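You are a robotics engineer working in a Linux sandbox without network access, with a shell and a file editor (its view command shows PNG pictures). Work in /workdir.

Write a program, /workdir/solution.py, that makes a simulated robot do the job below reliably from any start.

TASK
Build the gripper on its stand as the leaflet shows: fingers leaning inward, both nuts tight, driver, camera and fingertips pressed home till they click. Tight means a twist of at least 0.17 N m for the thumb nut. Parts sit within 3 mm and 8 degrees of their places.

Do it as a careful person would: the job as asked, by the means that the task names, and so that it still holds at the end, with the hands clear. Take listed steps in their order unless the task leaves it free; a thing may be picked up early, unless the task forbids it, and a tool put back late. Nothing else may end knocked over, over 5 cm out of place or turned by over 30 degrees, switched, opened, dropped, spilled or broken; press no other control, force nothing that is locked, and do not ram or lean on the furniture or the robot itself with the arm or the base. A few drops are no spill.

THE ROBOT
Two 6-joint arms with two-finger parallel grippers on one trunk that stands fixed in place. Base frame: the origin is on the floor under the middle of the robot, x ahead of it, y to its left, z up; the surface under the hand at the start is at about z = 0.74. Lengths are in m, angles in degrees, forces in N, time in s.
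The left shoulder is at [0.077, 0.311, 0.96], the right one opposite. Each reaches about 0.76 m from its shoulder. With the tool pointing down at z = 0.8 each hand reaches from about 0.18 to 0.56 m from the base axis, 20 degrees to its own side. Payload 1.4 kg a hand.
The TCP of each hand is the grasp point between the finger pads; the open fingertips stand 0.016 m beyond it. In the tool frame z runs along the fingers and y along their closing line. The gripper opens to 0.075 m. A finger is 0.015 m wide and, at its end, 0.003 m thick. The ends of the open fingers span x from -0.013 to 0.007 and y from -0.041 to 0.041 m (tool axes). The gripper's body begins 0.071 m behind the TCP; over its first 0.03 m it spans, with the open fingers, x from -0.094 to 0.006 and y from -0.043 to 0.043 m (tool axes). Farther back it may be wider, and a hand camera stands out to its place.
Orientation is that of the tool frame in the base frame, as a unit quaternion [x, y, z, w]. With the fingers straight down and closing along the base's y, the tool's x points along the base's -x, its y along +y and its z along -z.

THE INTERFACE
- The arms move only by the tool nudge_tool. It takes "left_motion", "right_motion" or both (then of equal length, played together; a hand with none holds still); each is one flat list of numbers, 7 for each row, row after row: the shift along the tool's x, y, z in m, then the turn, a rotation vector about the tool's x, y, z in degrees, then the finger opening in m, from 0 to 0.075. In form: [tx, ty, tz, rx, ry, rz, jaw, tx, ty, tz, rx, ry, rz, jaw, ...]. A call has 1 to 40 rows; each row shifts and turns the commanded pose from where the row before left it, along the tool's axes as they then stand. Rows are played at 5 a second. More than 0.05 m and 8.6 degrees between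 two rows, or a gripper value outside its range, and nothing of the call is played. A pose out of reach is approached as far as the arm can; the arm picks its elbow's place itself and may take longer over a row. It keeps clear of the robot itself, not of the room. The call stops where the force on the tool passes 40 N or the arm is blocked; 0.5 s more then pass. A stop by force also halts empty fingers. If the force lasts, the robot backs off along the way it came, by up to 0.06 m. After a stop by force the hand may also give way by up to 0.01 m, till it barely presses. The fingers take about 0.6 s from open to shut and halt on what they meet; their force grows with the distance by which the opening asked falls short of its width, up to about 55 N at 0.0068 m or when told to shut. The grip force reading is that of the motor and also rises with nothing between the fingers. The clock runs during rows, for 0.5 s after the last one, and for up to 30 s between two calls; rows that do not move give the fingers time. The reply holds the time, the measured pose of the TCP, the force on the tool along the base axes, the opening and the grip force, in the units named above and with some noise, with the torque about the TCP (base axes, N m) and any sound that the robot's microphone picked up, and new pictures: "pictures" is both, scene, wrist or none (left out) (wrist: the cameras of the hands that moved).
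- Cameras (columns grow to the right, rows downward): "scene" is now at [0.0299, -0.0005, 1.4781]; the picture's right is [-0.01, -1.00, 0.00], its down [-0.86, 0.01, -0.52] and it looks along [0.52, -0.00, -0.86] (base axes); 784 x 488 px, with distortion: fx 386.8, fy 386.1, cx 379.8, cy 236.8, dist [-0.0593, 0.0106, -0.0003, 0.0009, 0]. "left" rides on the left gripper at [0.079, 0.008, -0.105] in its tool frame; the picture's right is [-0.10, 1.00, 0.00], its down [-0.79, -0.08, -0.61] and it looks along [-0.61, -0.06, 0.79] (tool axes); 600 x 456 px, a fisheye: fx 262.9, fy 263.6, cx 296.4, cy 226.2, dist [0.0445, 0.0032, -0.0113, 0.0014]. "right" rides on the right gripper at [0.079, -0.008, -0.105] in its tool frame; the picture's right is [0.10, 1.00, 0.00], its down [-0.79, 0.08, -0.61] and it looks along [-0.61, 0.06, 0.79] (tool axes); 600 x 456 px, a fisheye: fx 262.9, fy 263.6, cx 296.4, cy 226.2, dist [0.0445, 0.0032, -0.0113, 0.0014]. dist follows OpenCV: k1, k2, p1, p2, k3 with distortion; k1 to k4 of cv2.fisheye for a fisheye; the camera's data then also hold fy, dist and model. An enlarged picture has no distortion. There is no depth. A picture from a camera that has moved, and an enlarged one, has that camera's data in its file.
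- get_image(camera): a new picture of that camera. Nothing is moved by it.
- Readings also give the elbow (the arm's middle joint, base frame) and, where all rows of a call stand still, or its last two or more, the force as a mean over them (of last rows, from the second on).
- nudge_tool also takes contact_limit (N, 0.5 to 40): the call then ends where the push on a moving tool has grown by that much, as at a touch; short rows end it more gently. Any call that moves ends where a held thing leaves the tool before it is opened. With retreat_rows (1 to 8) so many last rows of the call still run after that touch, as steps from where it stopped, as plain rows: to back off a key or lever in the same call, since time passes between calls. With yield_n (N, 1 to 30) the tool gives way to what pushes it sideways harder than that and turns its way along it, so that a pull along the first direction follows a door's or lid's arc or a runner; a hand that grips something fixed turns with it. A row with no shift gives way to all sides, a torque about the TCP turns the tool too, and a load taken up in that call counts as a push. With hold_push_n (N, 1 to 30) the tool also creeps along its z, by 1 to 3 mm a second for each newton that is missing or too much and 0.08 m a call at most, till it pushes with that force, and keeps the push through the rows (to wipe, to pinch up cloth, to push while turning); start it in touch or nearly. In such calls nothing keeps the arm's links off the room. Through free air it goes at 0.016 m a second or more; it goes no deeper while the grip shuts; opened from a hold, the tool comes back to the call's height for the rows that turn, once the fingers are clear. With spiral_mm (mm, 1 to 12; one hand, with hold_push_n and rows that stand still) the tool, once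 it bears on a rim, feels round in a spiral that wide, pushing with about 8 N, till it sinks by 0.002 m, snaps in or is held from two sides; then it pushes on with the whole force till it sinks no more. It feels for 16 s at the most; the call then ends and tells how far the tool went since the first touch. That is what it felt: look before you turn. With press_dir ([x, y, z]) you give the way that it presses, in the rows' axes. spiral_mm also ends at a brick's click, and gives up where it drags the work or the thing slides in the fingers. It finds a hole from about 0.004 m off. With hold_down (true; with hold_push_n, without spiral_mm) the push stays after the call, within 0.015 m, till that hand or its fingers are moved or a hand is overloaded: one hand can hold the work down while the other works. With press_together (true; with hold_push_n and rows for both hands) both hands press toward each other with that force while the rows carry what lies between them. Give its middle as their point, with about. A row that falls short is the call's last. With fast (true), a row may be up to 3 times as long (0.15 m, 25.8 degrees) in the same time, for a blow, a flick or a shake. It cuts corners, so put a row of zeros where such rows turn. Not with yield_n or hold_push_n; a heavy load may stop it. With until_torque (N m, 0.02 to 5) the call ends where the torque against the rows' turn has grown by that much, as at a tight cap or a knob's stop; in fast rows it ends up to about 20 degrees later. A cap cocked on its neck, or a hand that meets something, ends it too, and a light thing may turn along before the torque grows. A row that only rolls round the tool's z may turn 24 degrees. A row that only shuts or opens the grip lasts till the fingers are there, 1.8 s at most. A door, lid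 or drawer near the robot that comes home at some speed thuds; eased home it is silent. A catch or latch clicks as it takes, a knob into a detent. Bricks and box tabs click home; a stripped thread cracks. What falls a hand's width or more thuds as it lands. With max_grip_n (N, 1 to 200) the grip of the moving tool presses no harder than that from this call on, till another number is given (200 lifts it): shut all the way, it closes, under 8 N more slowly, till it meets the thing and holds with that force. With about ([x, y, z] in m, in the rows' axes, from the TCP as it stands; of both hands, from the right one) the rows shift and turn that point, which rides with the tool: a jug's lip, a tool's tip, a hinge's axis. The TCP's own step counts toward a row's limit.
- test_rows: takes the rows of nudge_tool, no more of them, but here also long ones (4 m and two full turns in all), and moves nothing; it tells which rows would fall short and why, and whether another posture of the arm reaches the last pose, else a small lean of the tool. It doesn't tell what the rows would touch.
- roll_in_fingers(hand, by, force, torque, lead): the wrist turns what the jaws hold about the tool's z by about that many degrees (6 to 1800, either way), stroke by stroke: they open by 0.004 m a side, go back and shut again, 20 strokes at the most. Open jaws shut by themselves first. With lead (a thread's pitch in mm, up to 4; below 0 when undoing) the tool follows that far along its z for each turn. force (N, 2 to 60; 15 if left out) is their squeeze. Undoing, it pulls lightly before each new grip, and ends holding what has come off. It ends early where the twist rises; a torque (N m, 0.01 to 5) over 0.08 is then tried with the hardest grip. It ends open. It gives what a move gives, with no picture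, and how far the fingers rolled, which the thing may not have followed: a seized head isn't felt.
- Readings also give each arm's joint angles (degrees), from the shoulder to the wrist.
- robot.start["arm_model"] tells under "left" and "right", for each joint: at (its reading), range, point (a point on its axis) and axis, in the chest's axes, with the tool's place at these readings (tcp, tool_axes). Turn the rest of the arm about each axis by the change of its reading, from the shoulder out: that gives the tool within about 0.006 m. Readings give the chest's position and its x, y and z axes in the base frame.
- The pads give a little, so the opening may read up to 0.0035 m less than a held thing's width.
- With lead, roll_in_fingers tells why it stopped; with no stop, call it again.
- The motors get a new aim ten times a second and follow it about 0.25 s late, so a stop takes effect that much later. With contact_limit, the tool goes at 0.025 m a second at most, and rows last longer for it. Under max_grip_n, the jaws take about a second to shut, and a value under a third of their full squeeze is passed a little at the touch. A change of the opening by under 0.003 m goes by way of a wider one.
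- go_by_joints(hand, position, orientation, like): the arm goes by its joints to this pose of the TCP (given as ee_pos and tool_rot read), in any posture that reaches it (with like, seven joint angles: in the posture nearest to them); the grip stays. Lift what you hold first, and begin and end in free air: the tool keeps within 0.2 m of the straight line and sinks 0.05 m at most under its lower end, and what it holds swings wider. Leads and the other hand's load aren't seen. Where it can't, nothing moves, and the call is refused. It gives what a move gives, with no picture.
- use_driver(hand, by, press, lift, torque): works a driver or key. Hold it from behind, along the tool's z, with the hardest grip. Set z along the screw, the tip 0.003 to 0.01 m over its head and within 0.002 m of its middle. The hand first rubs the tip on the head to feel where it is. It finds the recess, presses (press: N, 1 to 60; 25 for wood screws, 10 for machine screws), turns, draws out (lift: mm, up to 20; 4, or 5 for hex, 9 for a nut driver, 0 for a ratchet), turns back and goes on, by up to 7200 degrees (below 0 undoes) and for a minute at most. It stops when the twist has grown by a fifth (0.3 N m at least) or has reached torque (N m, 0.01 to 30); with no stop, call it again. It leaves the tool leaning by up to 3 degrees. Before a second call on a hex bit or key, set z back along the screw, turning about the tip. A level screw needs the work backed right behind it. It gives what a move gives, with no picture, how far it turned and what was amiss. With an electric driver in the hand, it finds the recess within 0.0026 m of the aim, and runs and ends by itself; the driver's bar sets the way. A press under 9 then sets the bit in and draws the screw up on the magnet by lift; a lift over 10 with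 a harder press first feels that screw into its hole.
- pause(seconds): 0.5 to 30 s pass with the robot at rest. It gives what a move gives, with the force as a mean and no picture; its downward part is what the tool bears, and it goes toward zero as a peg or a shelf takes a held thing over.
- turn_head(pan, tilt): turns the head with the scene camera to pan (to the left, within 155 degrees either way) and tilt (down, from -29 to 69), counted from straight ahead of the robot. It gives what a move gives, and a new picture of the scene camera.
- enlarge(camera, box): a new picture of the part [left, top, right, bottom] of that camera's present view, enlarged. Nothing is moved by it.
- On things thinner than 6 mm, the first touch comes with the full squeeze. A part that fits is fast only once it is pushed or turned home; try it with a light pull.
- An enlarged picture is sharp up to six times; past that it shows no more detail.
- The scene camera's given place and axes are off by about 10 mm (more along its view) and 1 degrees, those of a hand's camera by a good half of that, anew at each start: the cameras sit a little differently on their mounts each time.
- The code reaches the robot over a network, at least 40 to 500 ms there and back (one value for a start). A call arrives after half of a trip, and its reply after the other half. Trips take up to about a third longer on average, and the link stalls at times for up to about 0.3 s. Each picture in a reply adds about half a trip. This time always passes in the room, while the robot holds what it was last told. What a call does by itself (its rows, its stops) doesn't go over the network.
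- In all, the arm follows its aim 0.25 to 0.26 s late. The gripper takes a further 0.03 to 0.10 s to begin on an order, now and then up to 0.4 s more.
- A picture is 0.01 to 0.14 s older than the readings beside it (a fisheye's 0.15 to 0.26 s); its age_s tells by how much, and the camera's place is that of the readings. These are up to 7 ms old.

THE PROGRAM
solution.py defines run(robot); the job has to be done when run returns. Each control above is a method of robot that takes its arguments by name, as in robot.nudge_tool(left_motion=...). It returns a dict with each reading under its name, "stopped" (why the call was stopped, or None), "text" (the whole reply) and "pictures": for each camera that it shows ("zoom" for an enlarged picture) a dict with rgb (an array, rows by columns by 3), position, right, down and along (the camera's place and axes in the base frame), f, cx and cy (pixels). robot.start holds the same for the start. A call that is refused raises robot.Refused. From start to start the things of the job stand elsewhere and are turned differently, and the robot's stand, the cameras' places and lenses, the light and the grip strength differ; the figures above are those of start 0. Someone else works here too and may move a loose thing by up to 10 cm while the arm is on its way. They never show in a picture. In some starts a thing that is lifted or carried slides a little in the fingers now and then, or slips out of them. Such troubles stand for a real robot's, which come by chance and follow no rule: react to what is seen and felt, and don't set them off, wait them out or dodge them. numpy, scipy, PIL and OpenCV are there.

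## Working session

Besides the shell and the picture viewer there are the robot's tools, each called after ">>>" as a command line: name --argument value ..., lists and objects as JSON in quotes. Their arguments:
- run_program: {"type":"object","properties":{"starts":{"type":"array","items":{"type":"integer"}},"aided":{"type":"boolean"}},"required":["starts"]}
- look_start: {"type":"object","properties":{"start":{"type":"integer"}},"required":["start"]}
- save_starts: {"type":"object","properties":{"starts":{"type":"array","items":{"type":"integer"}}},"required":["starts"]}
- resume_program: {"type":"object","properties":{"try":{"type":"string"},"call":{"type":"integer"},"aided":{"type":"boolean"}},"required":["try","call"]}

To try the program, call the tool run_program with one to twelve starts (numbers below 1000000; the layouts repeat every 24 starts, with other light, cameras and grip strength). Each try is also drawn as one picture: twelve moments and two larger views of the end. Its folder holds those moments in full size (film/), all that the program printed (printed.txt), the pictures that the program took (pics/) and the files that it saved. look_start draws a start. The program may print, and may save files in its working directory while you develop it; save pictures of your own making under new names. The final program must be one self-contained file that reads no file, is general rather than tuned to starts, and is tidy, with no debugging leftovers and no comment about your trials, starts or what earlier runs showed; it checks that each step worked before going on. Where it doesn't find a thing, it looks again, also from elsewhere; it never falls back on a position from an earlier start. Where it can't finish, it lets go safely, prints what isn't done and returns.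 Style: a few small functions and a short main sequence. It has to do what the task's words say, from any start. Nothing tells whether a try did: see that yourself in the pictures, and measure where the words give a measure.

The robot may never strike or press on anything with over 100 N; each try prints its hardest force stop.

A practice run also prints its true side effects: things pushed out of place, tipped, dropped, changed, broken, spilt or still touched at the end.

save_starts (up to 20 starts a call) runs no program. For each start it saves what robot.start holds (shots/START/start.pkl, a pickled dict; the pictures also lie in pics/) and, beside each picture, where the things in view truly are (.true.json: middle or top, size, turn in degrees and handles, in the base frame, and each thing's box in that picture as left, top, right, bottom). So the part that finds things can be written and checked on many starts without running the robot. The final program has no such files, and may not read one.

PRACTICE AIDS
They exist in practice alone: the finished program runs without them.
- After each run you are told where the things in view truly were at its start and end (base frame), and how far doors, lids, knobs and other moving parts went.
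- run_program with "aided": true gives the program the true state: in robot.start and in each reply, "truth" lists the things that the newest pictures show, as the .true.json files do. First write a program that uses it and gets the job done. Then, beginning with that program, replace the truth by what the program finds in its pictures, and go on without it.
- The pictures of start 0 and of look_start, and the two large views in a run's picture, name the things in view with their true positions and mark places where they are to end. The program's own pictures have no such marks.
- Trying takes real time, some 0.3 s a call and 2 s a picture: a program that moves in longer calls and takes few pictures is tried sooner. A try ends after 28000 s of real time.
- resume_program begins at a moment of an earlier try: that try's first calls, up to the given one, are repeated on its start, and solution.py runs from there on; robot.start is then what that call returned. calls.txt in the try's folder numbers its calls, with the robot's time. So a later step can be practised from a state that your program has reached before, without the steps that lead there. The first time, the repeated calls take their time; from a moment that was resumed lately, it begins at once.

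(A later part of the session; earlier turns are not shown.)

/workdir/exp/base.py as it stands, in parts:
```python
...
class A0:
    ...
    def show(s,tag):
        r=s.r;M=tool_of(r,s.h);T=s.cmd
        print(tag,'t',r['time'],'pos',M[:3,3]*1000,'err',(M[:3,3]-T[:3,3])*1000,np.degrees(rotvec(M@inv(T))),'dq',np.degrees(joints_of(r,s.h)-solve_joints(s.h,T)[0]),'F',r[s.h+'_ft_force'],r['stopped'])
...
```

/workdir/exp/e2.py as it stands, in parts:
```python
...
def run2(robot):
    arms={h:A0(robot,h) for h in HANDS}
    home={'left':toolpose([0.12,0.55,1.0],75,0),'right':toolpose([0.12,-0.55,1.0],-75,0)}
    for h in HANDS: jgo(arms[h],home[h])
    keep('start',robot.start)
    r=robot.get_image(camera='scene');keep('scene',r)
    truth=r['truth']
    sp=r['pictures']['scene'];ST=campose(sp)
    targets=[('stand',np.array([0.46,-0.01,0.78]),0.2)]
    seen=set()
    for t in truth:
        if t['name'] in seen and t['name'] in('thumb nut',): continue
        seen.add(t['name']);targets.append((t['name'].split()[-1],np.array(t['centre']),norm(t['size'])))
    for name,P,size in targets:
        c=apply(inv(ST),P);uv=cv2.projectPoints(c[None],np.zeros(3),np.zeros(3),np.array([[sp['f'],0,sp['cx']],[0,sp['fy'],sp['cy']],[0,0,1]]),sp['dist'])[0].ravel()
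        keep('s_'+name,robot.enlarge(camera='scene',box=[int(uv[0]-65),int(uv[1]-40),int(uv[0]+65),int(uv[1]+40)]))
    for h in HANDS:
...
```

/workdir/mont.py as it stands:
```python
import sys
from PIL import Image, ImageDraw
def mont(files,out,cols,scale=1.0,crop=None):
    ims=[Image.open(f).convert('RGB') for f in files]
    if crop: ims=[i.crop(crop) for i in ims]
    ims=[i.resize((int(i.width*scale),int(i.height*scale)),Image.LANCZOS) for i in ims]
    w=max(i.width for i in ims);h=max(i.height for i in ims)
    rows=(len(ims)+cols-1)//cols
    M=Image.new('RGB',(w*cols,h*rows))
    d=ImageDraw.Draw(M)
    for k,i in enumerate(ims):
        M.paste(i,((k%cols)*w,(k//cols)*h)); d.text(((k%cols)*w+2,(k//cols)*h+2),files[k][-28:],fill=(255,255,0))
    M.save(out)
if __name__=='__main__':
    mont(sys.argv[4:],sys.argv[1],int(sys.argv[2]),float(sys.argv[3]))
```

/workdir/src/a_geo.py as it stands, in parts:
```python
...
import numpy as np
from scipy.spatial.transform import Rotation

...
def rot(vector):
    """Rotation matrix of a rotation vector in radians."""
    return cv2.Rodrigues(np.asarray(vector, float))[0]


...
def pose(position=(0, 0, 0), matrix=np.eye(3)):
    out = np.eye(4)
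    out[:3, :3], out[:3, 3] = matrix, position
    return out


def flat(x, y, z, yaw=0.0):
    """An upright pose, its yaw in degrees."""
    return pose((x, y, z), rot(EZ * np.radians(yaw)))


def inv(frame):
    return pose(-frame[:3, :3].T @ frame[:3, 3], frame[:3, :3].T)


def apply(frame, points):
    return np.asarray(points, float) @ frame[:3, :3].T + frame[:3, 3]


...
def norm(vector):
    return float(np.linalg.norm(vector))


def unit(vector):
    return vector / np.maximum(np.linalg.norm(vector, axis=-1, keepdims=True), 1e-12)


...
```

View /workdir/tmp/m.png

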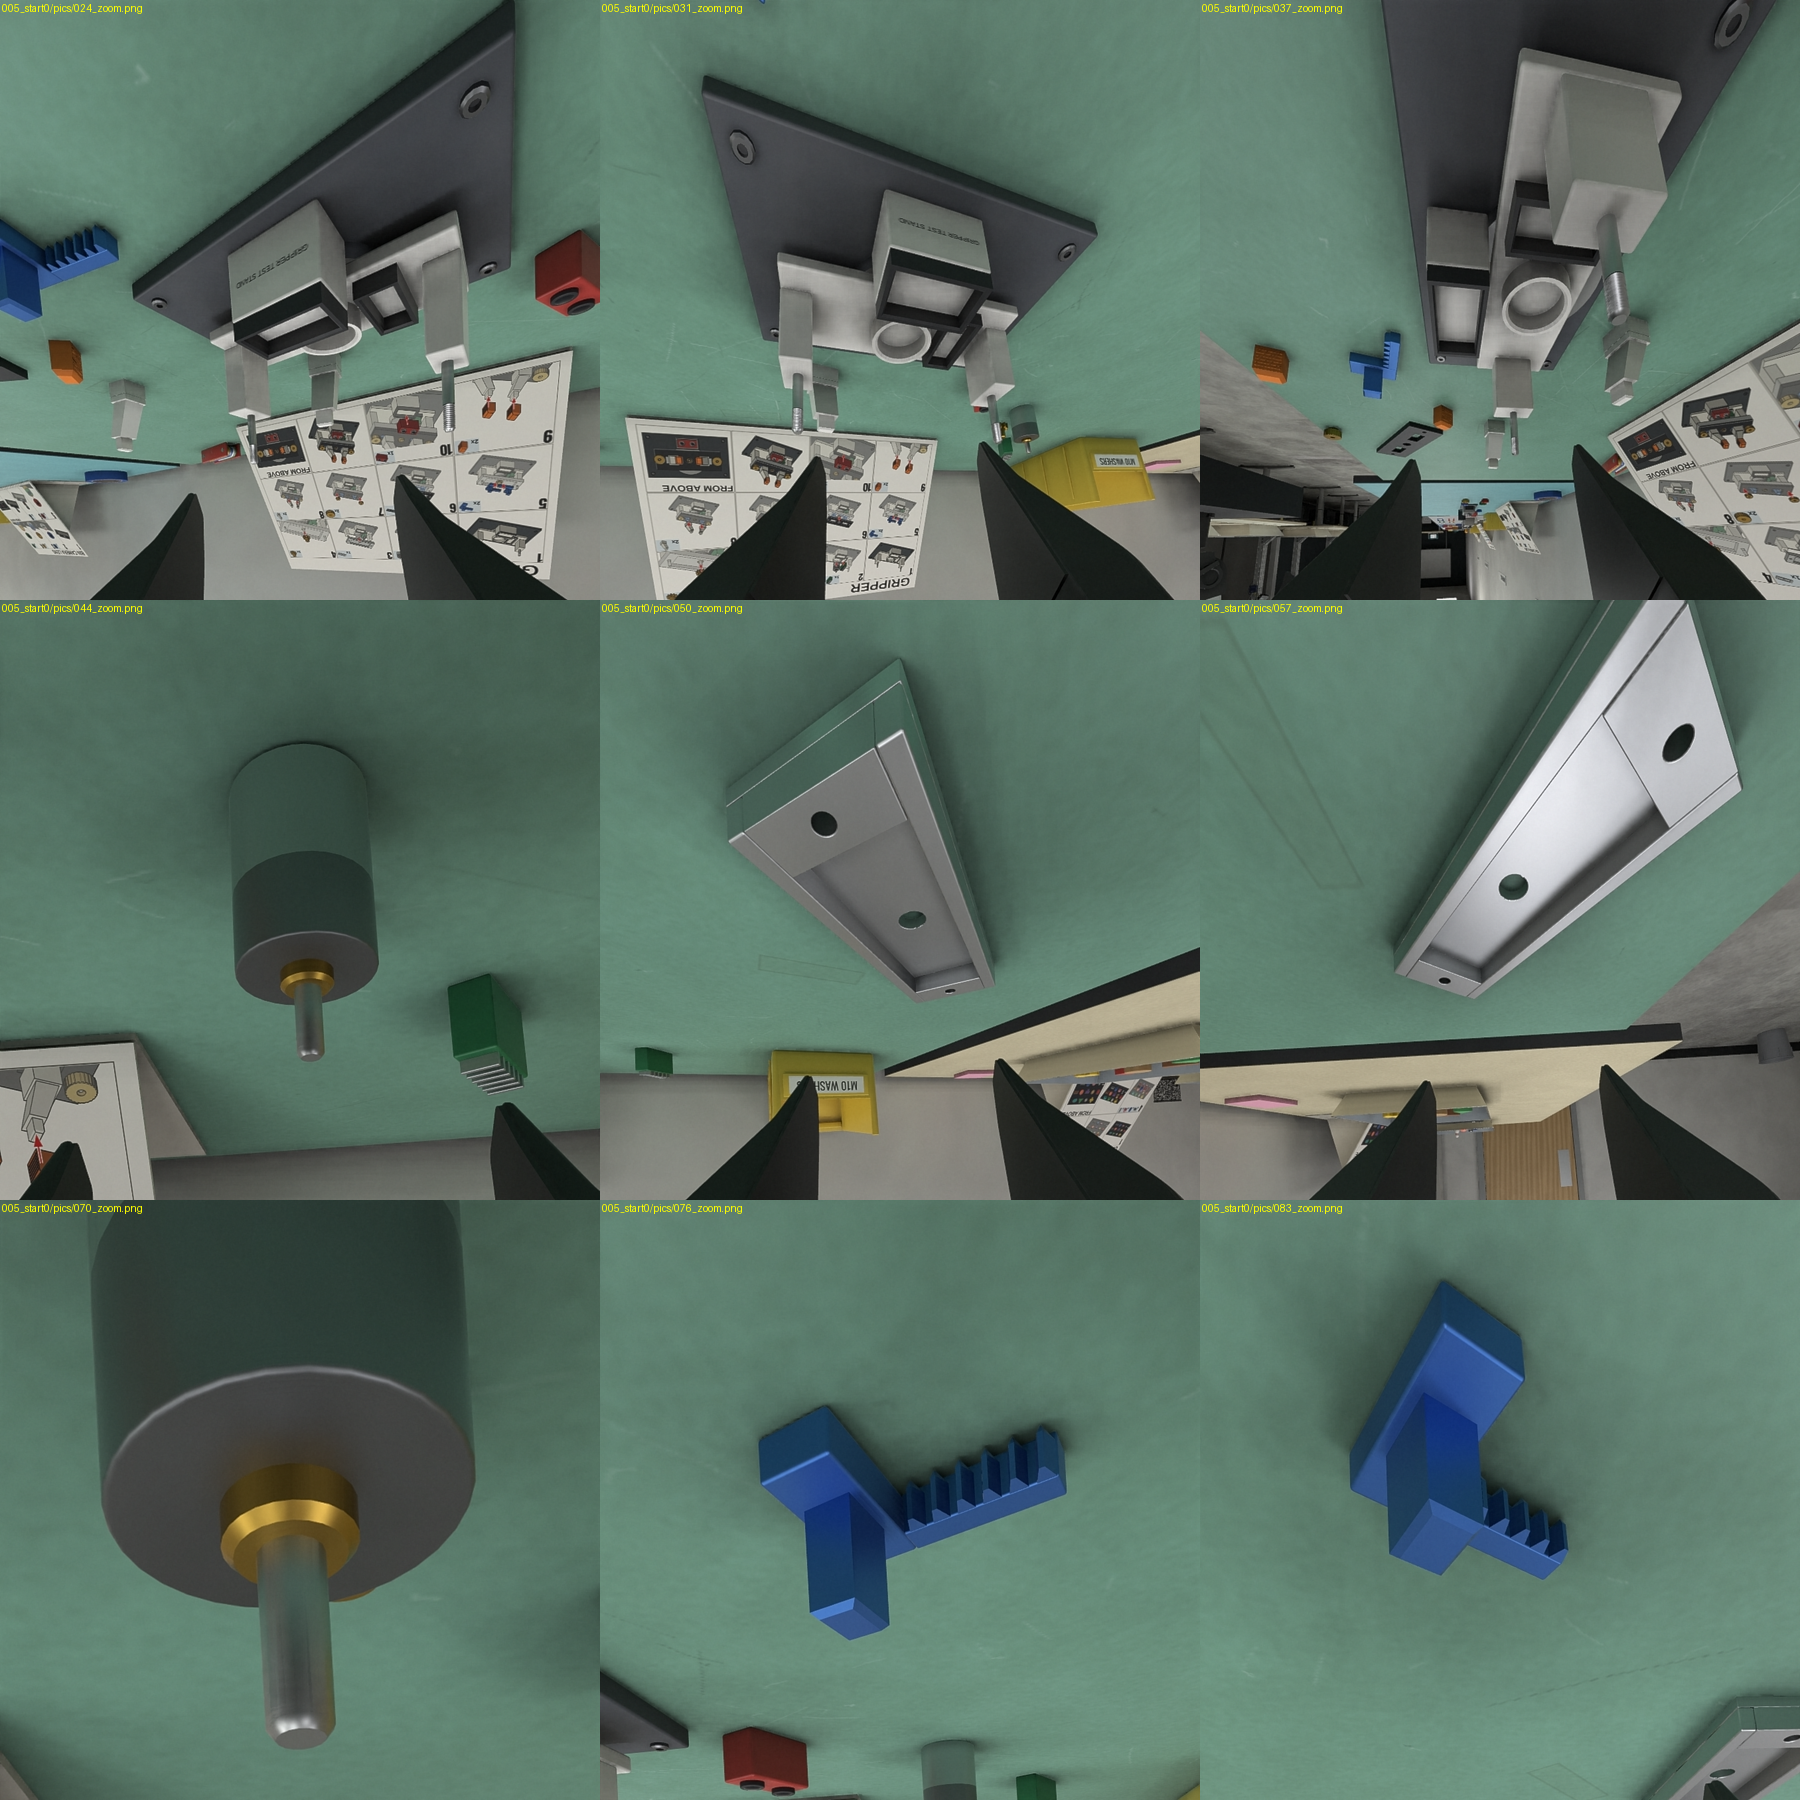

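```bash
cd /workdir && sed -i 's/np.array(\[0.46,-0.01,0.78\])/np.array([0.435,-0.05,0.78])/' exp/e2.py && cat src/a_geo.py exp/base.py exp/e2.py > solution.py
```

```text
(no output)
```

>>> run_program --starts '[7]' --aided true

```text
start 7: the program crashed; ended at 404 s after 227 calls; force stops 0; side effects: none; picture: runs/006_start7/film.png
truly, at the start (base frame, m): gear motor middle [0.553, -0.027, 0.772], turned -155.0 degrees; guide channel middle [0.283, 0.405, 0.748], turned -65.0 degrees; pinion middle [0.584, 0.165, 0.751], turned 81.0 degrees; slotted cover middle [0.378, -0.437, 0.744], turned -50.0 degrees; toothed slider middle [0.253, 0.031, 0.757], turned 73.0 degrees; gripper finger middle [0.282, -0.217, 0.774], turned 76.0 degrees; toothed slider middle [0.417, 0.349, 0.757], turned -159.0 degrees; gripper finger middle [0.334, -0.256, 0.774], turned 144.0 degrees; motor driver middle [0.321, 0.155, 0.756], turned -131.0 degrees; thumb nut middle [0.322, 0.023, 0.747], turned -102.0 degrees; rubber fingertip middle [0.236, -0.097, 0.753], turned 76.0 degrees; thumb nut middle [0.415, 0.09, 0.747], turned -67.0 degrees; rubber fingertip middle [0.298, -0.076, 0.753], turned 180.0 degrees; palm camera middle [0.39, 0.142, 0.754], turned -144.0 degrees
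truly, at the end (base frame, m): gear motor middle [0.553, -0.027, 0.772], turned -155.0 degrees; guide channel middle [0.283, 0.405, 0.748], turned -65.0 degrees; pinion middle [0.584, 0.165, 0.751], turned 81.0 degrees; slotted cover middle [0.378, -0.437, 0.744], turned -50.0 degrees; toothed slider middle [0.253, 0.031, 0.757], turned 73.0 degrees; gripper finger middle [0.282, -0.217, 0.774], turned 76.0 degrees; toothed slider middle [0.417, 0.349, 0.757], turned -159.0 degrees; gripper finger middle [0.334, -0.256, 0.774], turned 144.0 degrees; motor driver middle [0.321, 0.155, 0.756], turned -131.0 degrees; thumb nut middle [0.322, 0.023, 0.747], turned -102.0 degrees; rubber fingertip middle [0.236, -0.097, 0.753], turned 76.0 degrees; thumb nut middle [0.415, 0.09, 0.747], turned -67.0 degrees; rubber fingertip middle [0.298, -0.076, 0.753], turned 180.0 degrees; palm camera middle [0.39, 0.142, 0.754], turned -144.0 degrees; leaflet middle [0.715, -0.179, 0.873], turned -85.0 degrees
Traceback (most recent call last):
  File "solution.py", line 166, in run
    try: run2(robot)
         ~~~~^^^^^^^
  File "solution.py", line 208, in run2
    r=robot.enlarge(camera=h,box=box);r['box']=box;r['hand']=h;keep('z_'+name,r)
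Refused: -137 is not a number from 0 to 456
```

```bash
cd /workdir; python3 - <<'EOF'
import pickle
from PIL import Image
import os
L=pickle.load(open('runs/006_start7/log.pkl','rb'))
os.makedirs('tmp/v',exist_ok=True)
for i,(n,r) in enumerate(L):
    if n[:2] in('z_','s_'):
        im=Image.fromarray(r['pictures']['zoom']['rgb'])
        (im.rotate(180) if n[0]=='z' else im).save(f'tmp/v/{i:03d}_{n}.png')
print([f'{i}{n}' for i,(n,r) in enumerate(L) if n[0]!='f'])
EOF
```

```text
['0start', '1scene', '2s_stand', '3s_motor', '4s_channel', '5s_pinion', '6s_cover', '7s_slider', '8s_finger', '9s_slider', '10s_finger', '11s_driver', '12s_nut', '13s_fingertip', '14s_fingertip', '15s_camera', '17z_stand', '19z_stand', '21z_stand', '23z_channel', '25z_channel', '27z_channel', '29z_pinion', '31z_pinion', '33z_pinion', '35z_slider', '37z_slider', '39z_slider', '41z_slider', '43z_slider', '45z_slider', '47z_slider', '49z_slider', '51z_driver', '53z_driver', '55z_driver', '57z_driver', '59z_camera', '61z_camera', '63z_camera', '65z_camera', '67z_stand', '69z_stand', '71z_stand', '73z_stand', '75z_stand', '77z_cover', '79z_cover', '81z_cover', '83z_finger', '85z_finger', '87z_finger', '89z_finger', '91z_finger', '93z_finger', '95z_finger', '97z_finger']
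```

```bash
cd /workdir && tail -7 runs/006*/out.txt | cut -c1-130; python3 - <<'EOF'
import pickle
L=pickle.load(open('runs/006_start7/log.pkl','rb'))
print(L[-1][1]['text'][:1500])
EOF
python3 mont.py tmp/m.png 4 0.75 tmp/v/0{29,31,41,49,51,53,59,61,83,85,87,93}*
```

```text
 t 391.9 pos [ 313.2 -323.   961. ] err [-64.  -81.8  41. ] [ 17.45   8.71 -53.19] dq [-32.32 -13.99  18.44   2.95  21.63  15.64] 
 t 393.4 pos [ 308.7 -297.9  892.9] err [-68.5  -56.7   50.03] [ 18.26   9.69 -51.6 ] dq [-28.42 -15.37  20.45   2.22  23.53  17.4
 t 394.5 pos [ 311.5 -298.   891.1] err [-65.7  -56.8   48.23] [ 18.43   9.09 -51.6 ] dq [-28.32 -15.37  20.45   1.32  23.63  17.6
 t 396.3 pos [ 316.7 -322.6  957.6] err [-60.5 -81.4  37.6] [ 19.19   8.51 -52.93] dq [-32.62 -13.19  18.54   2.05  23.23  14.54] 
 t 400.8 pos [ 462.8 -121.9 1033.7] err [ 162.16 -130.9   113.7 ] [ 18.18  10.34 -52.26] dq [-28.6    2.37 -27.93  24.94  -6.78  3
 t 402.5 pos [461.6 -95.1 954.1] err [ 160.96 -104.1   119.15] [ 17.51  10.07 -51.46] dq [-24.4   -6.39 -25.17  31.45  -9.98  32.2
 t 403.6 pos [463.8 -94.5 956.4] err [ 163.16 -103.5   121.45] [ 18.15   9.49 -51.55] dq [-24.4   -6.39 -25.17  30.65 -10.08  32.3
time: 403.6
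left_ee_pos: [0.1425, 0.5675, 1.0044]
left_tool_rot: [-0.581, 0.814, -0.027, -0.013]
left_ft_force: [-0.8, -0.1, 1.0]
left_mean force: [-0.18, -0.33, -0.04]
left_wrist_torque: [-0.05, -0.01, -0.02]
left_width: 0.075
left_gripper_force: 0.1
left_joint angles: [-73.4, 14.5, 0.0, 83.3, 85.3, 88.4, -2.5]
left_elbow: [0.0852, 0.3818, 1.216]
right_ee_pos: [0.4638, -0.0945, 0.9564]
right_tool_rot: [0.084, 0.888, 0.15, 0.426]
right_ft_force: [-0.3, -0.8, 2.3]
right_mean force: [0.08, -0.59, 3.11]
right_wrist_torque: [-0.06, 0.09, 0.08]
right_width: 0.075
right_gripper_force: 0.0
right_joint angles: [28.1, 5.9, 0.0, 118.9, 2.3, 101.3, 33.3]
right_elbow: [0.1022, -0.2782, 1.2231]
right joints allow a turn about the tool's z of: [80.0, -150.0]
chest position: [0.0, -0.0001, 0.9601]
chest axes: [[1.0, 0.0, 0.0], [0.0, 1.0, 0.0], [0.0, 0.0, 1.0]]
head pan, tilt: [-1.6, 58.6]
```

View /workdir/tmp/m.png

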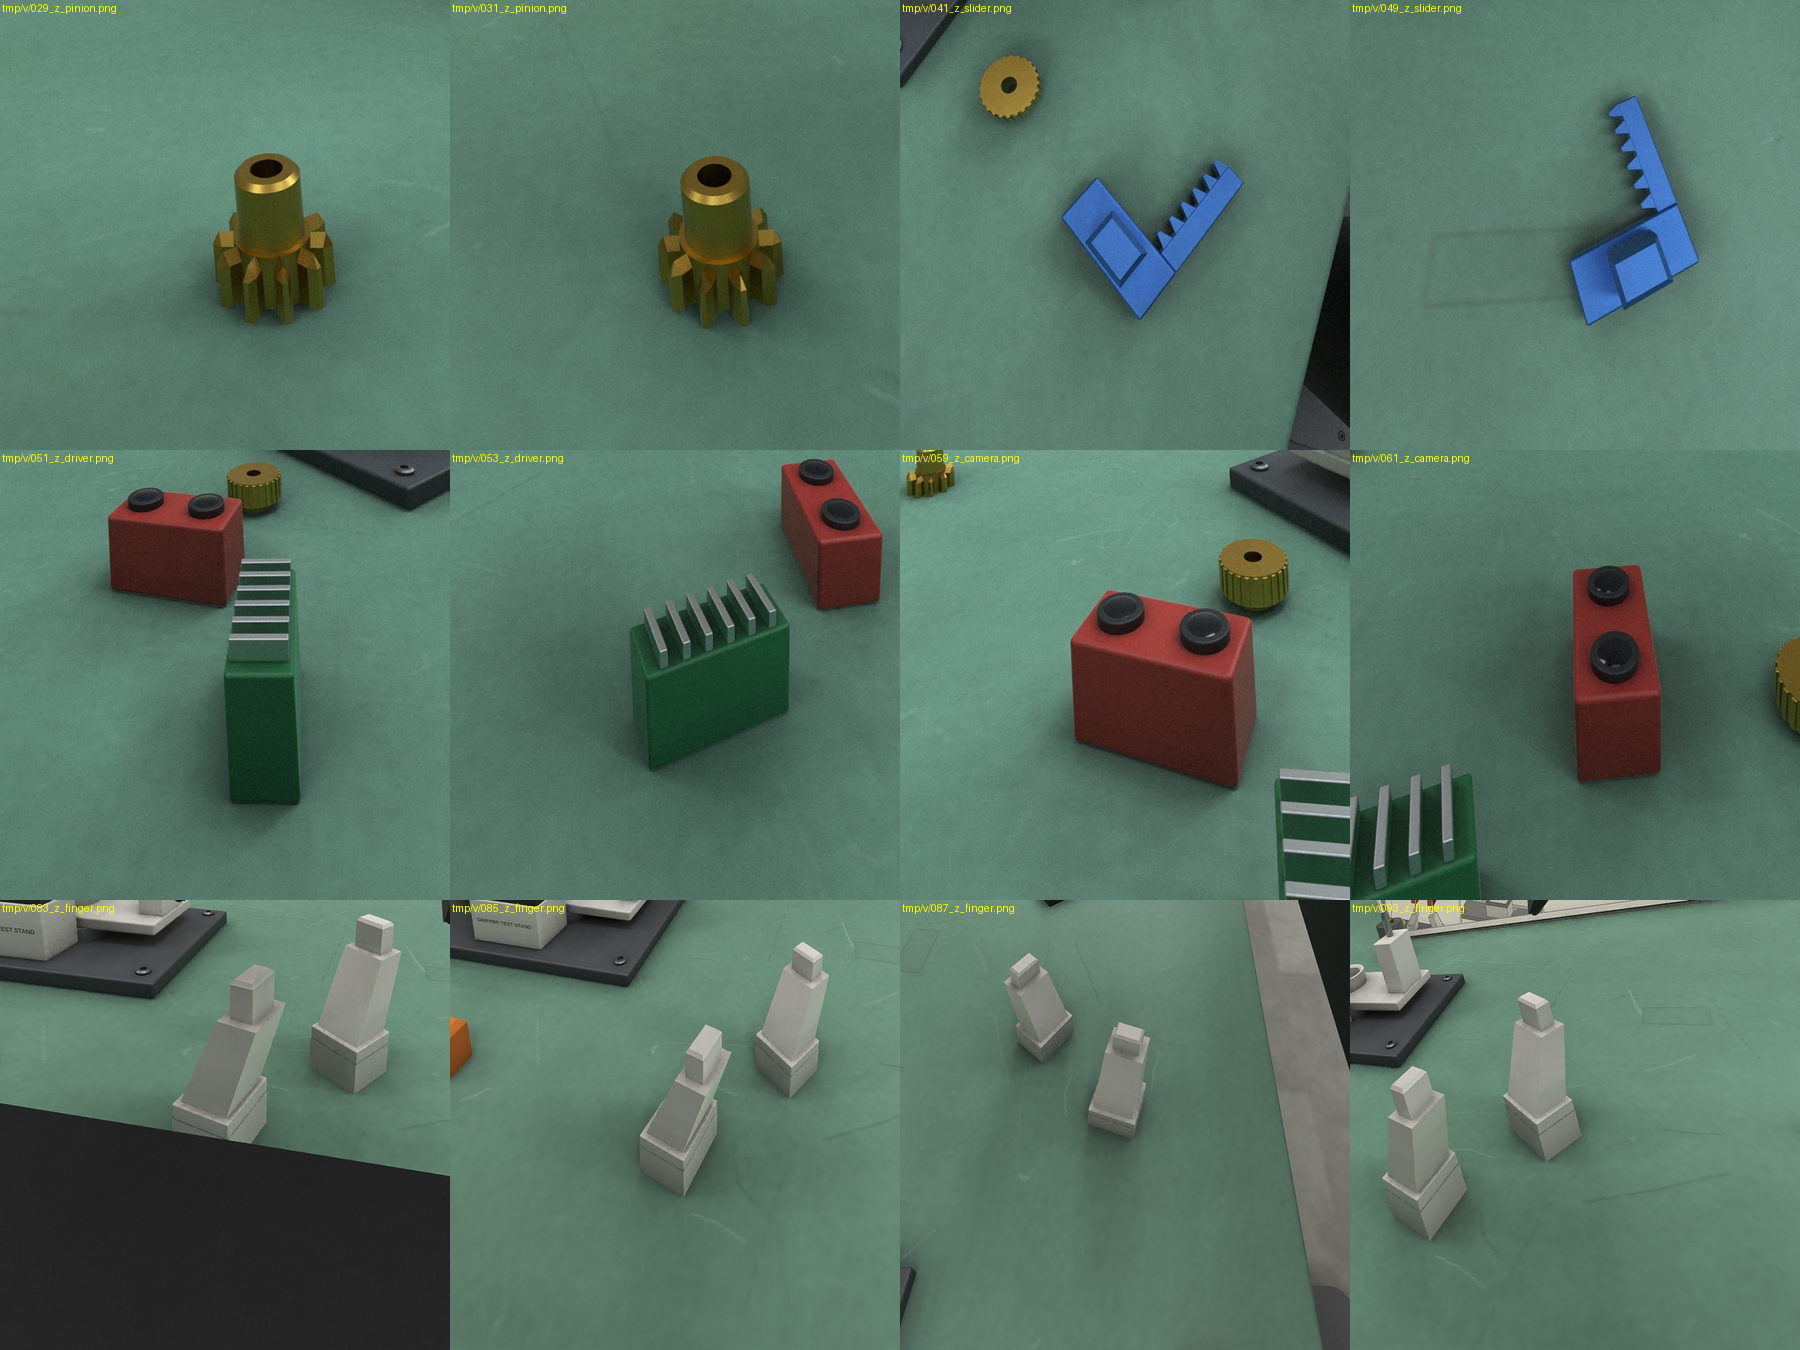

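```bash
cd /workdir && sed -i 's/^from scipy.spatial.transform import Rotation/from scipy.spatial import ConvexHull\nfrom scipy.spatial.transform import Rotation/' src/a_geo.py && cat > src/b_body.py <<'EOF'


# ---------------------------------------------------------------- solid shapes

MM = 0.001
SKIN = 0.15 * MM


class Solid:
    """A convex piece of a body, or with hole=True a piece cut out of it. Corners are in mm."""

    def __init__(self, corners, bevel=0.0, hole=False, drawn=True):
        self.corners = np.asarray(corners, float) * MM
        self.bevel, self.hole, self.drawn = bevel * MM, hole, drawn
        hull = ConvexHull(self.corners)
        self.planes = np.unique(hull.equations.round(7), axis=0)
        edges = {}
        for face, (triangle, neighbours) in enumerate(zip(hull.simplices, hull.neighbors)):
            for corner, other in zip(triangle, neighbours):
                normals = hull.equations[[face, other], :3]
                if normals[0] @ normals[1] < 0.9995:
                    edges[tuple(sorted(set(triangle) - {corner}))] = normals
        self.edges = [(*self.corners[list(ends)], *edges[ends]) for ends in sorted(edges)]
        self.middle = (self.corners.min(0) + self.corners.max(0)) / 2
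        self.radius = np.linalg.norm(self.corners - self.middle, axis=1).max() + SKIN

    def depth(self, points):
        """How far the points lie outside (positive) or inside (negative)."""
        return (points @ self.planes[:, :3].T + self.planes[:, 3]).max(-1)

    def crossing(self, points, rays):
        """The distances at which rays from the points enter and leave."""
        height = points @ self.planes[:, :3].T + self.planes[:, 3] + (-SKIN if self.hole else SKIN)
        slope = rays @ self.planes[:, :3].T + 1e-12
        at = -height / slope
        return np.where(slope < 0, at, -np.inf).max(1), np.where(slope > 0, at, np.inf).min(1)


def square(x0, x1, y0, y1, z):
    return [(x, y, z) for x in (x0, x1) for y in (y0, y1)]


def box(x, y, length, width, z0, z1, taper=0.0, **style):
    a, b = length / 2, width / 2
    return Solid(square(x - a, x + a, y - b, y + b, z0)
                 + square(x - a + taper, x + a - taper, y - b + taper, y + b - taper, z1), **style)


def rod(x, y, radius, z0, z1, taper=0.0, **style):
    angles = np.linspace(0, 2 * np.pi, 32 if radius > 9.3 else 16, endpoint=False)
    return Solid([(x + r * np.cos(a), y + r * np.sin(a), z)
                  for r, z in ((radius, z0), (radius - taper, z1)) for a in angles], **style)


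class Body:
    """A rigid thing made of solids, with points along the edges that a picture can show."""

    def __init__(self, solids, step=1.3):
        self.filled = [s for s in solids if not s.hole]
        self.holes = [s for s in solids if s.hole]
        self.corners = np.vstack([s.corners for s in self.filled])
        self.middle = (self.corners.min(0) + self.corners.max(0)) / 2
        self.radius = np.linalg.norm(self.corners - self.middle, axis=1).max()
        rows = []
        for solid in (s for s in solids if s.drawn):
            for a, b, first, second in solid.edges:
                count = max(1, int(norm(b - a) / (step * MM) + 0.437))
                for share in (np.arange(count) + 0.5) / count:
                    rows.append([*(a + share * (b - a)), *unit(b - a), *first, *second, solid.bevel, solid.hole])
        rows = np.array(rows).reshape(-1, 14)
        smooth = (rows[:, 6:9] * rows[:, 9:12]).sum(1) > 0.9
        keep = self.true_edges(rows[:, :3], rows[:, 3:6], rows[:, 6:9], smooth) & ~(smooth & (rows[:, 13] > 0))
        self.points, self.along, self.first, self.second = np.split(rows[keep, :12], 4, axis=1)
        self.bevel, self.smooth = rows[keep, 12:13], smooth[keep]

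    def depth(self, points):
        depth = np.min([s.depth(points) for s in self.filled], axis=0)
        for hole in self.holes:
            depth = np.maximum(depth, -hole.depth(points))
        return depth

    def true_edges(self, points, along, normal, smooth):
        """Leaves out the seams between solids, where the surface runs on flat."""
        angles = (np.arange(24)[:, None, None] + 0.5) * np.pi / 12
        ring = points + 0.05 * MM * (np.cos(angles) * normal + np.sin(angles) * np.cross(along, normal))
        inside = (self.depth(ring) < 0).sum(0)
        return (inside > 0) & (inside < 23) & (smooth | (inside != 12))

    def hides(self, points, eye):
        """Which of the points this body hides from the eye, all in its own frame."""
        rays = unit(eye - points)
        length = np.linalg.norm(eye - points, axis=1)
        hidden = np.zeros(len(points), bool)
        near = np.flatnonzero(np.linalg.norm(np.cross(self.middle - points, rays), axis=1) < self.radius)
        for solid in self.filled if len(near) else ():
            to_middle = solid.middle - points[near]
            miss = (to_middle ** 2).sum(1) - (to_middle * rays[near]).sum(1) ** 2
            some = near[(miss < solid.radius ** 2) & ~hidden[near]]
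            enter, leave = solid.crossing(points[some], rays[some])
            enter, leave = np.maximum(enter, 0), np.minimum(leave, length[some])
            some, enter, leave = some[enter < leave], enter[enter < leave], leave[enter < leave]
            for opens, shuts in 2 * [hole.crossing(points[some], rays[some]) for hole in self.holes]:
                enter = np.where((opens <= enter) & (enter < shuts), shuts, enter)
            hidden[some[enter < leave]] = True
        return hidden

    def edges_from(self, eye):
        """The edge points that face the eye: their numbers, and their places on the rounded edges."""
        sight = unit(eye - self.points)
        a, b = (self.first * sight).sum(1, keepdims=True), (self.second * sight).sum(1, keepdims=True)
        outline = a * b < 0
        numbers = np.flatnonzero(outline[:, 0] | ~self.smooth)
        both = self.first + self.second
        outward = unit(np.where(outline, abs(b) * self.first + abs(a) * self.second, both))
        inward = both / np.maximum(1 + (self.first * self.second).sum(1, keepdims=True), 0.3)
        return numbers, (self.points + self.bevel * (outward - inward))[numbers]
EOF
cat > src/d_view.py <<'EOF'


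# ---------------------------------------------------------------- pictures and fitting shapes to them

class View:
    """One picture with its lens."""

    def __init__(self, picture):
        self.rgb = np.asarray(picture["rgb"])
        self.height, self.width = self.rgb.shape[:2]
        self.model, self.dist = picture.get("model"), picture.get("dist")
        self.focal = np.array([picture["f"], picture.get("fy", picture["f"])])
        self.centre = np.array([picture["cx"], picture["cy"]]) - PIXEL_SHIFT
        axes = np.array([picture["right"], picture["down"], picture["along"]]).T
        self.told = pose(picture["position"], Rotation.from_matrix(axes).as_matrix())
        self.tone = cv2.GaussianBlur(100 * np.log(self.rgb.astype(np.float32) + 40), (0, 0), 0.7)

    def project(self, points):
        """Pixels of points given in the camera's frame."""
        points = np.asarray(points, float)
        if self.model == "fisheye":
            off = np.maximum(np.hypot(points[..., :1], points[..., 1:2]), 1e-9)
            angle = np.arctan2(off, points[..., 2:])
            bent = 1 + sum(k * np.minimum(angle, 1.4) ** (2 * i + 2) for i, k in enumerate(self.dist))
            return points[..., :2] / off * angle * bent * self.focal + self.centre
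        at = points[..., :2] / np.maximum(points[..., 2:], 1e-3)
        if self.model == "radial":
            k1, k2, p1, p2, k3 = self.dist
            x, y = at[..., :1], at[..., 1:]
            r2 = np.minimum(x * x + y * y, 2.5)
            at = at * (1 + k1 * r2 + k2 * r2 ** 2 + k3 * r2 ** 3) + np.concatenate(
                [2 * p1 * x * y + p2 * (r2 + 2 * x * x), p1 * (r2 + 2 * y * y) + 2 * p2 * x * y], -1)
        return at * self.focal + self.centre

    def shows(self, pixels, border=4):
        inside = (pixels > border).all(-1) & (pixels < np.array([self.width, self.height]) - 1 - border).all(-1)
        if self.model == "fisheye":
            inside &= np.linalg.norm(pixels - self.centre, axis=-1) < 1.13 * self.focal[0] - border
        return inside


def sample(image, pixels):
    at = np.ascontiguousarray(pixels, np.float32).reshape(len(pixels), -1, 2)
    out = cv2.remap(image, at, None, cv2.INTER_LINEAR, borderMode=cv2.BORDER_REPLICATE)
    return out.reshape(pixels.shape[:-1] + image.shape[2:])


class Trace:
    """The edges that one view should show. A scene is a list of (body, pose in the camera, traced)."""

    def __init__(self, view, scene):
        self.view, self.pieces = view, []
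        for index, (body, frame, traced) in enumerate(scene):
            if not traced:
                continue
            numbers, points = body.edges_from(inv(frame)[:3, 3])
            sharp = apply(frame, body.points[numbers])
            pixels = view.project(sharp)
            stride = view.project(sharp + body.along[numbers] @ frame[:3, :3].T * MM) - pixels
            cell = np.column_stack([pixels // 2.5, np.arctan2(*stride.T) % np.pi // 0.8])
            scale = view.focal[0] * MM / np.linalg.norm(sharp, axis=1)
            seen = np.flatnonzero(view.shows(pixels) & (sharp[:, 2] > 0.01)
                                  & (np.linalg.norm(stride, axis=1) > 0.2 * scale))
            for other, there, _ in scene:
                seen = seen[~other.hides(apply(inv(there), sharp[seen]), inv(there)[:3, 3])]
            seen = seen[np.unique(cell[seen], axis=0, return_index=True)[1]]
            self.pieces.append((index, numbers[seen], points[seen], body.along[numbers[seen]]))
        self.owner = np.concatenate([np.full(len(p[1]), p[0]) for p in self.pieces])

    def pixels(self, scene, slide=0.0):
        return self.view.project(np.vstack([apply(scene[index][1], points + slide * along)
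                                            for index, _, points, along in self.pieces]))

    def aim(self, scene):
        self.origin = self.pixels(scene)
        self.tangent = unit(self.pixels(scene, 0.1 * MM) - self.origin)
        self.normal = self.tangent[:, ::-1] * (1, -1)

    def search(self, scene, reach):
        """Lists the strongest steps in tone across each edge, within reach (pixels)."""
        self.aim(scene)
        stride = max(0.5, reach / 14)
        across = np.arange(-reach - 1.5, reach + 1.6, stride)
        spots = (self.origin[:, None, None] + across[:, None, None] * self.normal[:, None, None]
                 + np.array([-1.5, 0, 1.5])[:, None] * self.tangent[:, None, None])
        profile = sample(self.view.tone, spots).mean(2)
        step = np.linalg.norm(profile[:, 2:] - profile[:, :-2], axis=2) / (2 * stride)
        before, here, after = step[:, :-2], step[:, 1:-1], step[:, 2:]
        strength = np.where((here > before) & (here >= after) & (here > 1.6), here, 0)
        place = across[2:-2] + stride * (after - before) / np.maximum(2 * (2 * here - before - after), 1e-6)
        best = np.argsort(-strength, axis=1)[:, :4]
        self.strength = np.take_along_axis(strength, best, 1)
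        self.place = np.where(self.strength > 0, np.take_along_axis(place, best, 1), 1e3)

    def moved(self, scene):
        return ((self.pixels(scene) - self.origin) * self.normal).sum(1)

    def match(self, scene, spread):
        """For each edge point: how far off its likeliest step lies, and the trust in that step."""
        off = self.place - self.moved(scene)[:, None]
        trust = self.strength / (self.strength + 4) * np.exp(-0.5 * np.minimum(off / spread, 30) ** 2)
        best = trust.argmax(1)[:, None]
        return np.take_along_axis(off, best, 1)[:, 0], np.take_along_axis(trust, best, 1)[:, 0]

    def best_shift(self, scene, reach):
        """The shift in the picture, within reach (pixels), at which the edges fit best, and how well."""
        self.aim(scene)
        shrink = max(1.0, reach / 16)
        small = cv2.resize(self.view.tone, None, fx=1 / shrink, fy=1 / shrink, interpolation=cv2.INTER_AREA)
        dx, dy = (cv2.Sobel(small, cv2.CV_32F, *order) / 8 for order in ((1, 0), (0, 1)))
        xx, yy, xy = (dx * dx).sum(2), (dy * dy).sum(2), (dx * dy).sum(2)
        size = np.sqrt(xx + yy) + 1e-6
        field = np.dstack([xx - yy, 2 * xy]) / (size * (size + 6))[..., None]
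        some = slice(None, None, max(1, len(self.origin) // 500))
        nx, ny = self.normal[some].T
        span = np.arange(-int(reach / shrink), int(reach / shrink) + 1)
        shifts = np.stack(np.meshgrid(span, span), -1).reshape(-1, 2)
        found = sample(field, ((self.origin[some] + 0.5) / shrink - 0.5)[:, None] + shifts)
        score = np.einsum("nsk,nk->s", found, np.column_stack([nx * nx - ny * ny, 2 * nx * ny])) / len(nx)
        return shifts[score.argmax()] * shrink, float(score.max())


class Fit:
    """Finds the numbers x for which the scenes of layout(x), one for each view, fit the pictures.

    doubt is how far each number may be from zero; reach is how far off (pixels) the edges may lie at first,
    after a search by plain shifts of up to sweep pixels."""

    def __init__(self, views, layout, doubt, reach=6.0, sweep=0.0, start=None):
        self.views, self.layout, self.doubt = views, layout, np.asarray(doubt, float)
        self.x = np.zeros(len(doubt)) if start is None else np.array(start, float)
        self.quality, self.spread = 0.0, np.diag(self.doubt ** 2)
        if not self.retrace():
            return
        if sweep:
            shifts = [t.best_shift(s, sweep)[0] for t, s in zip(self.traces, layout(self.x))]
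            for _ in range(2):
                self.improve([(t.normal @ by - t.moved(s), np.full(len(t.normal), 2 / len(t.normal)))
                              for t, s, by in zip(self.traces, layout(self.x), shifts)], max(1.0, sweep / 16))
            if not self.retrace():
                return
        while reach > 2.5:
            self.settle(reach, 2)
            reach *= 0.6
        if self.retrace():
            self.settle(2.5, 3)
            self.settle(1.8, 4)
            self.agree = [abs(t.match(s, 0.8)[0]) < 0.8 for t, s in zip(self.traces, layout(self.x))]
            self.quality = float(np.concatenate(self.agree).mean())

    def retrace(self):
        self.traces = [Trace(view, scene) for view, scene in zip(self.views, self.layout(self.x))]
        return all(len(trace.owner) >= 8 for trace in self.traces)

    def settle(self, reach, rounds):
        for trace, scene in zip(self.traces, self.layout(self.x)):
            trace.search(scene, reach)
        for _ in range(rounds):
            self.improve([t.match(s, reach / 2.5) for t, s in zip(self.traces, self.layout(self.x))], reach / 1.5)

    def improve(self, matches, noise):
        def moved(x):
            return np.concatenate([t.moved(s) for t, s in zip(self.traces, self.layout(x))])

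        here = moved(self.x)
        slopes = np.column_stack([(moved(self.x + 1e-3 * step) - here) * 1e3 for step in np.diag(self.doubt)])
        off, trust = (np.concatenate(column) for column in zip(*matches))
        weighted = slopes.T * trust / noise ** 2
        spread = np.linalg.inv(weighted @ slopes + np.eye(len(self.x)))
        self.x = self.x + self.doubt * (spread @ (weighted @ off - self.x / self.doubt))
        self.spread = spread * np.outer(self.doubt, self.doubt)


def nudged(frame, x, about=(0, 0, 0)):
    """The frame shifted by x[:3] and turned by x[3:6] about a point, all in its own axes."""
    return frame @ pose(np.add(about, x[:3]), rot(x[3:6])) @ pose(np.negative(about))
EOF
python3 - <<'EOF'
import json,numpy as np
p=json.load(open('/workdir/runs/003_start0/pics/010_zoom.json'));p={k:np.array(v) for k,v in p.items()};print(p['f'])
def ray(u,v): return p['right']*(u-p['cx'])/p['f']+p['down']*(v-p['cy'])/p['f']+p['along']
def atz(u,v,z): r=ray(u,v);return ((p['position']+r*(0.74+z/1000-p['position'][2])/r[2])*1000).round(1)
def atx(u,v,x): r=ray(u,v);return ((p['position']+r*(x/1000-p['position'][0])/r[0])*1000-[0,0,740]).round(1)
a=atz(110,431,0);print(a,atz(629,430,0),atx(109,418,a[0]))
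print('back',atz(132,157,8),atz(620,156,8))
b=atz(298,396,8);print('camblock',b,atz(440,396,8),atx(291,346,b[0]),atx(291,333,b[0]))
for z in (18,20,22): print('plate',atz(165,296,z),atz(574,295,z),atz(574,177,z))
for z in (60,64): print('post',atz(152,198,z),atz(201,198,z),atz(157,132,z),atz(528,197,z),atz(576,197,z))
print('screws',atz(139,391,9),atz(599,390,9),atz(592,175,9))
EOF
python3 mont.py tmp/m.png 3 1 tmp/v/0{17,19,67,71,73,75}*
```

```text
Traceback (most recent call last):
  File "<stdin>", line 2, in <module>
FileNotFoundError: [Errno 2] No such file or directory: '/workdir/runs/003_start0/pics/010_zoom.json'
```

View /workdir/tmp/m.png

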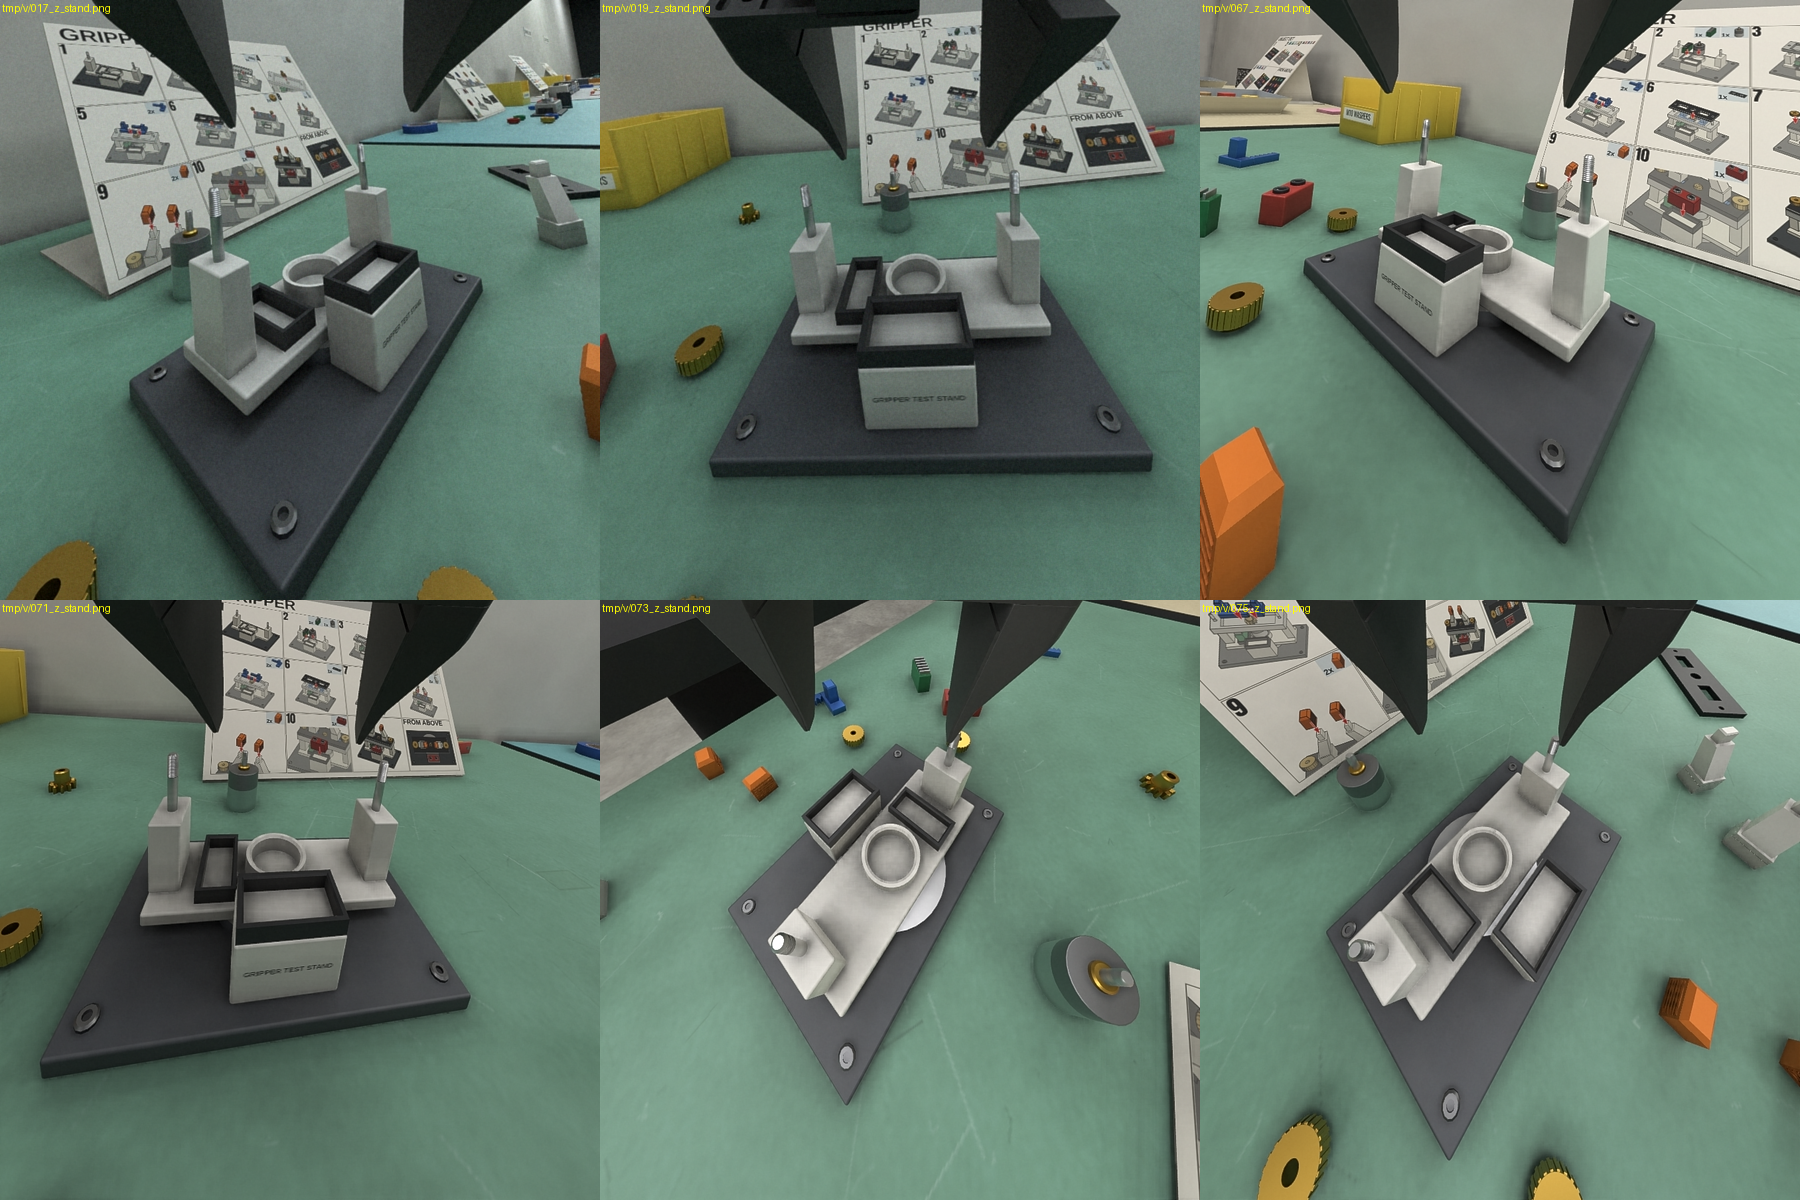

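```bash
cd /workdir && python3 - <<'EOF'
import json,numpy as np
p={'position':[0.0299,-0.0006,1.4781],'right':[-0.0078,-1,0],'down':[-0.8551,0.0067,-0.5184],'along':[0.5184,-0.004,-0.8551],'f':2346.0,'cx':482.3,'cy':407.7};p={k:np.array(v) for k,v in p.items()}
def ray(u,v): return p['right']*(u-p['cx'])/p['f']+p['down']*(v-p['cy'])/p['f']+p['along']
def atz(u,v,z): r=ray(u,v);return ((p['position']+r*(0.74+z/1000-p['position'][2])/r[2])*1000).round(1)
def atx(u,v,x): r=ray(u,v);return ((p['position']+r*(x/1000-p['position'][0])/r[0])*1000-[0,0,740]).round(1)
a=atz(110,431,0);print(a,atz(629,430,0),atx(109,418,a[0]))
print('back',atz(132,157,8),atz(620,156,8))
b=atz(298,396,8);print('camblock',b,atz(440,396,8),atx(291,346,b[0]),atx(291,333,b[0]))
for z in (24,26,28): print('plate',atz(165,296,z),atz(574,295,z),atz(574,177,z))
for z in (70,74): print('post',atz(152,198,z),atz(201,198,z),atz(157,132,z),atz(528,197,z),atz(576,197,z))
print('postfoot',atz(165,268,26),atz(574,267,26))
print('stud',atz(167,101,108),atz(553,100,108))
print('cup',atz(315,217,36),atz(425,217,36),atz(370,173,36),atz(370,262,36))
print('drv',atz(237,275,34),atz(298,275,34),atz(242,172,34),atz(303,172,34))
print('camrim',atz(291,333,56),atz(438,333,56),atz(295,265,56))
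print('screws',atz(139,391,9),atz(599,390,9),atz(592,175,9))
EOF
```

```text
[468.5 132.2 740. ] [467.4 -57.6 740. ] [468.5 131.3   9.2]
back [587.7 131.4 748. ] [586.7 -58.5 748. ]
camblock [478.   63.2 748. ] [477.6  11.4 748. ] [478.   63.4  41.8] [478.   62.8  50.2]
plate [511.6 112.  764. ] [510.9 -37.9 764. ] [564.7 -39.4 764. ]
plate [510.3 111.7 766. ] [509.5 -37.8 766. ] [563.2 -39.3 766. ]
plate [508.9 111.4 768. ] [508.2 -37.7 768. ] [561.7 -39.2 768. ]
post [522.2 111.9 810. ] [522.1  94.7 810. ] [551.4 112.  810. ] [521.6 -20.5 810. ] [521.5 -37.4 810. ]
post [519.2 111.2 814. ] [519.1  94.1 814. ] [548.3 111.3 814. ] [518.6 -20.4 814. ] [518.5 -37.2 814. ]
postfoot [522.7 112.5 766. ] [522.  -38.2 766. ]
stud [535.1 103.1 848. ] [534.5 -28.6 848. ]
cup [538.1  57.1 776. ] [537.8  16.6 776. ] [558.1  37.2 776. ] [517.8  36.5 776. ]
drv [513.9  84.8 774. ] [513.7  62.6 774. ] [560.5  85.1 774. ] [560.3  62.3 774. ]
camrim [474.2  62.3 796. ] [473.8  11.3 796. ] [502.8  61.9 796. ]
screws [480.  121.2 749. ] [479.1 -46.7 749. ] [576.8 -47.3 749. ]
```

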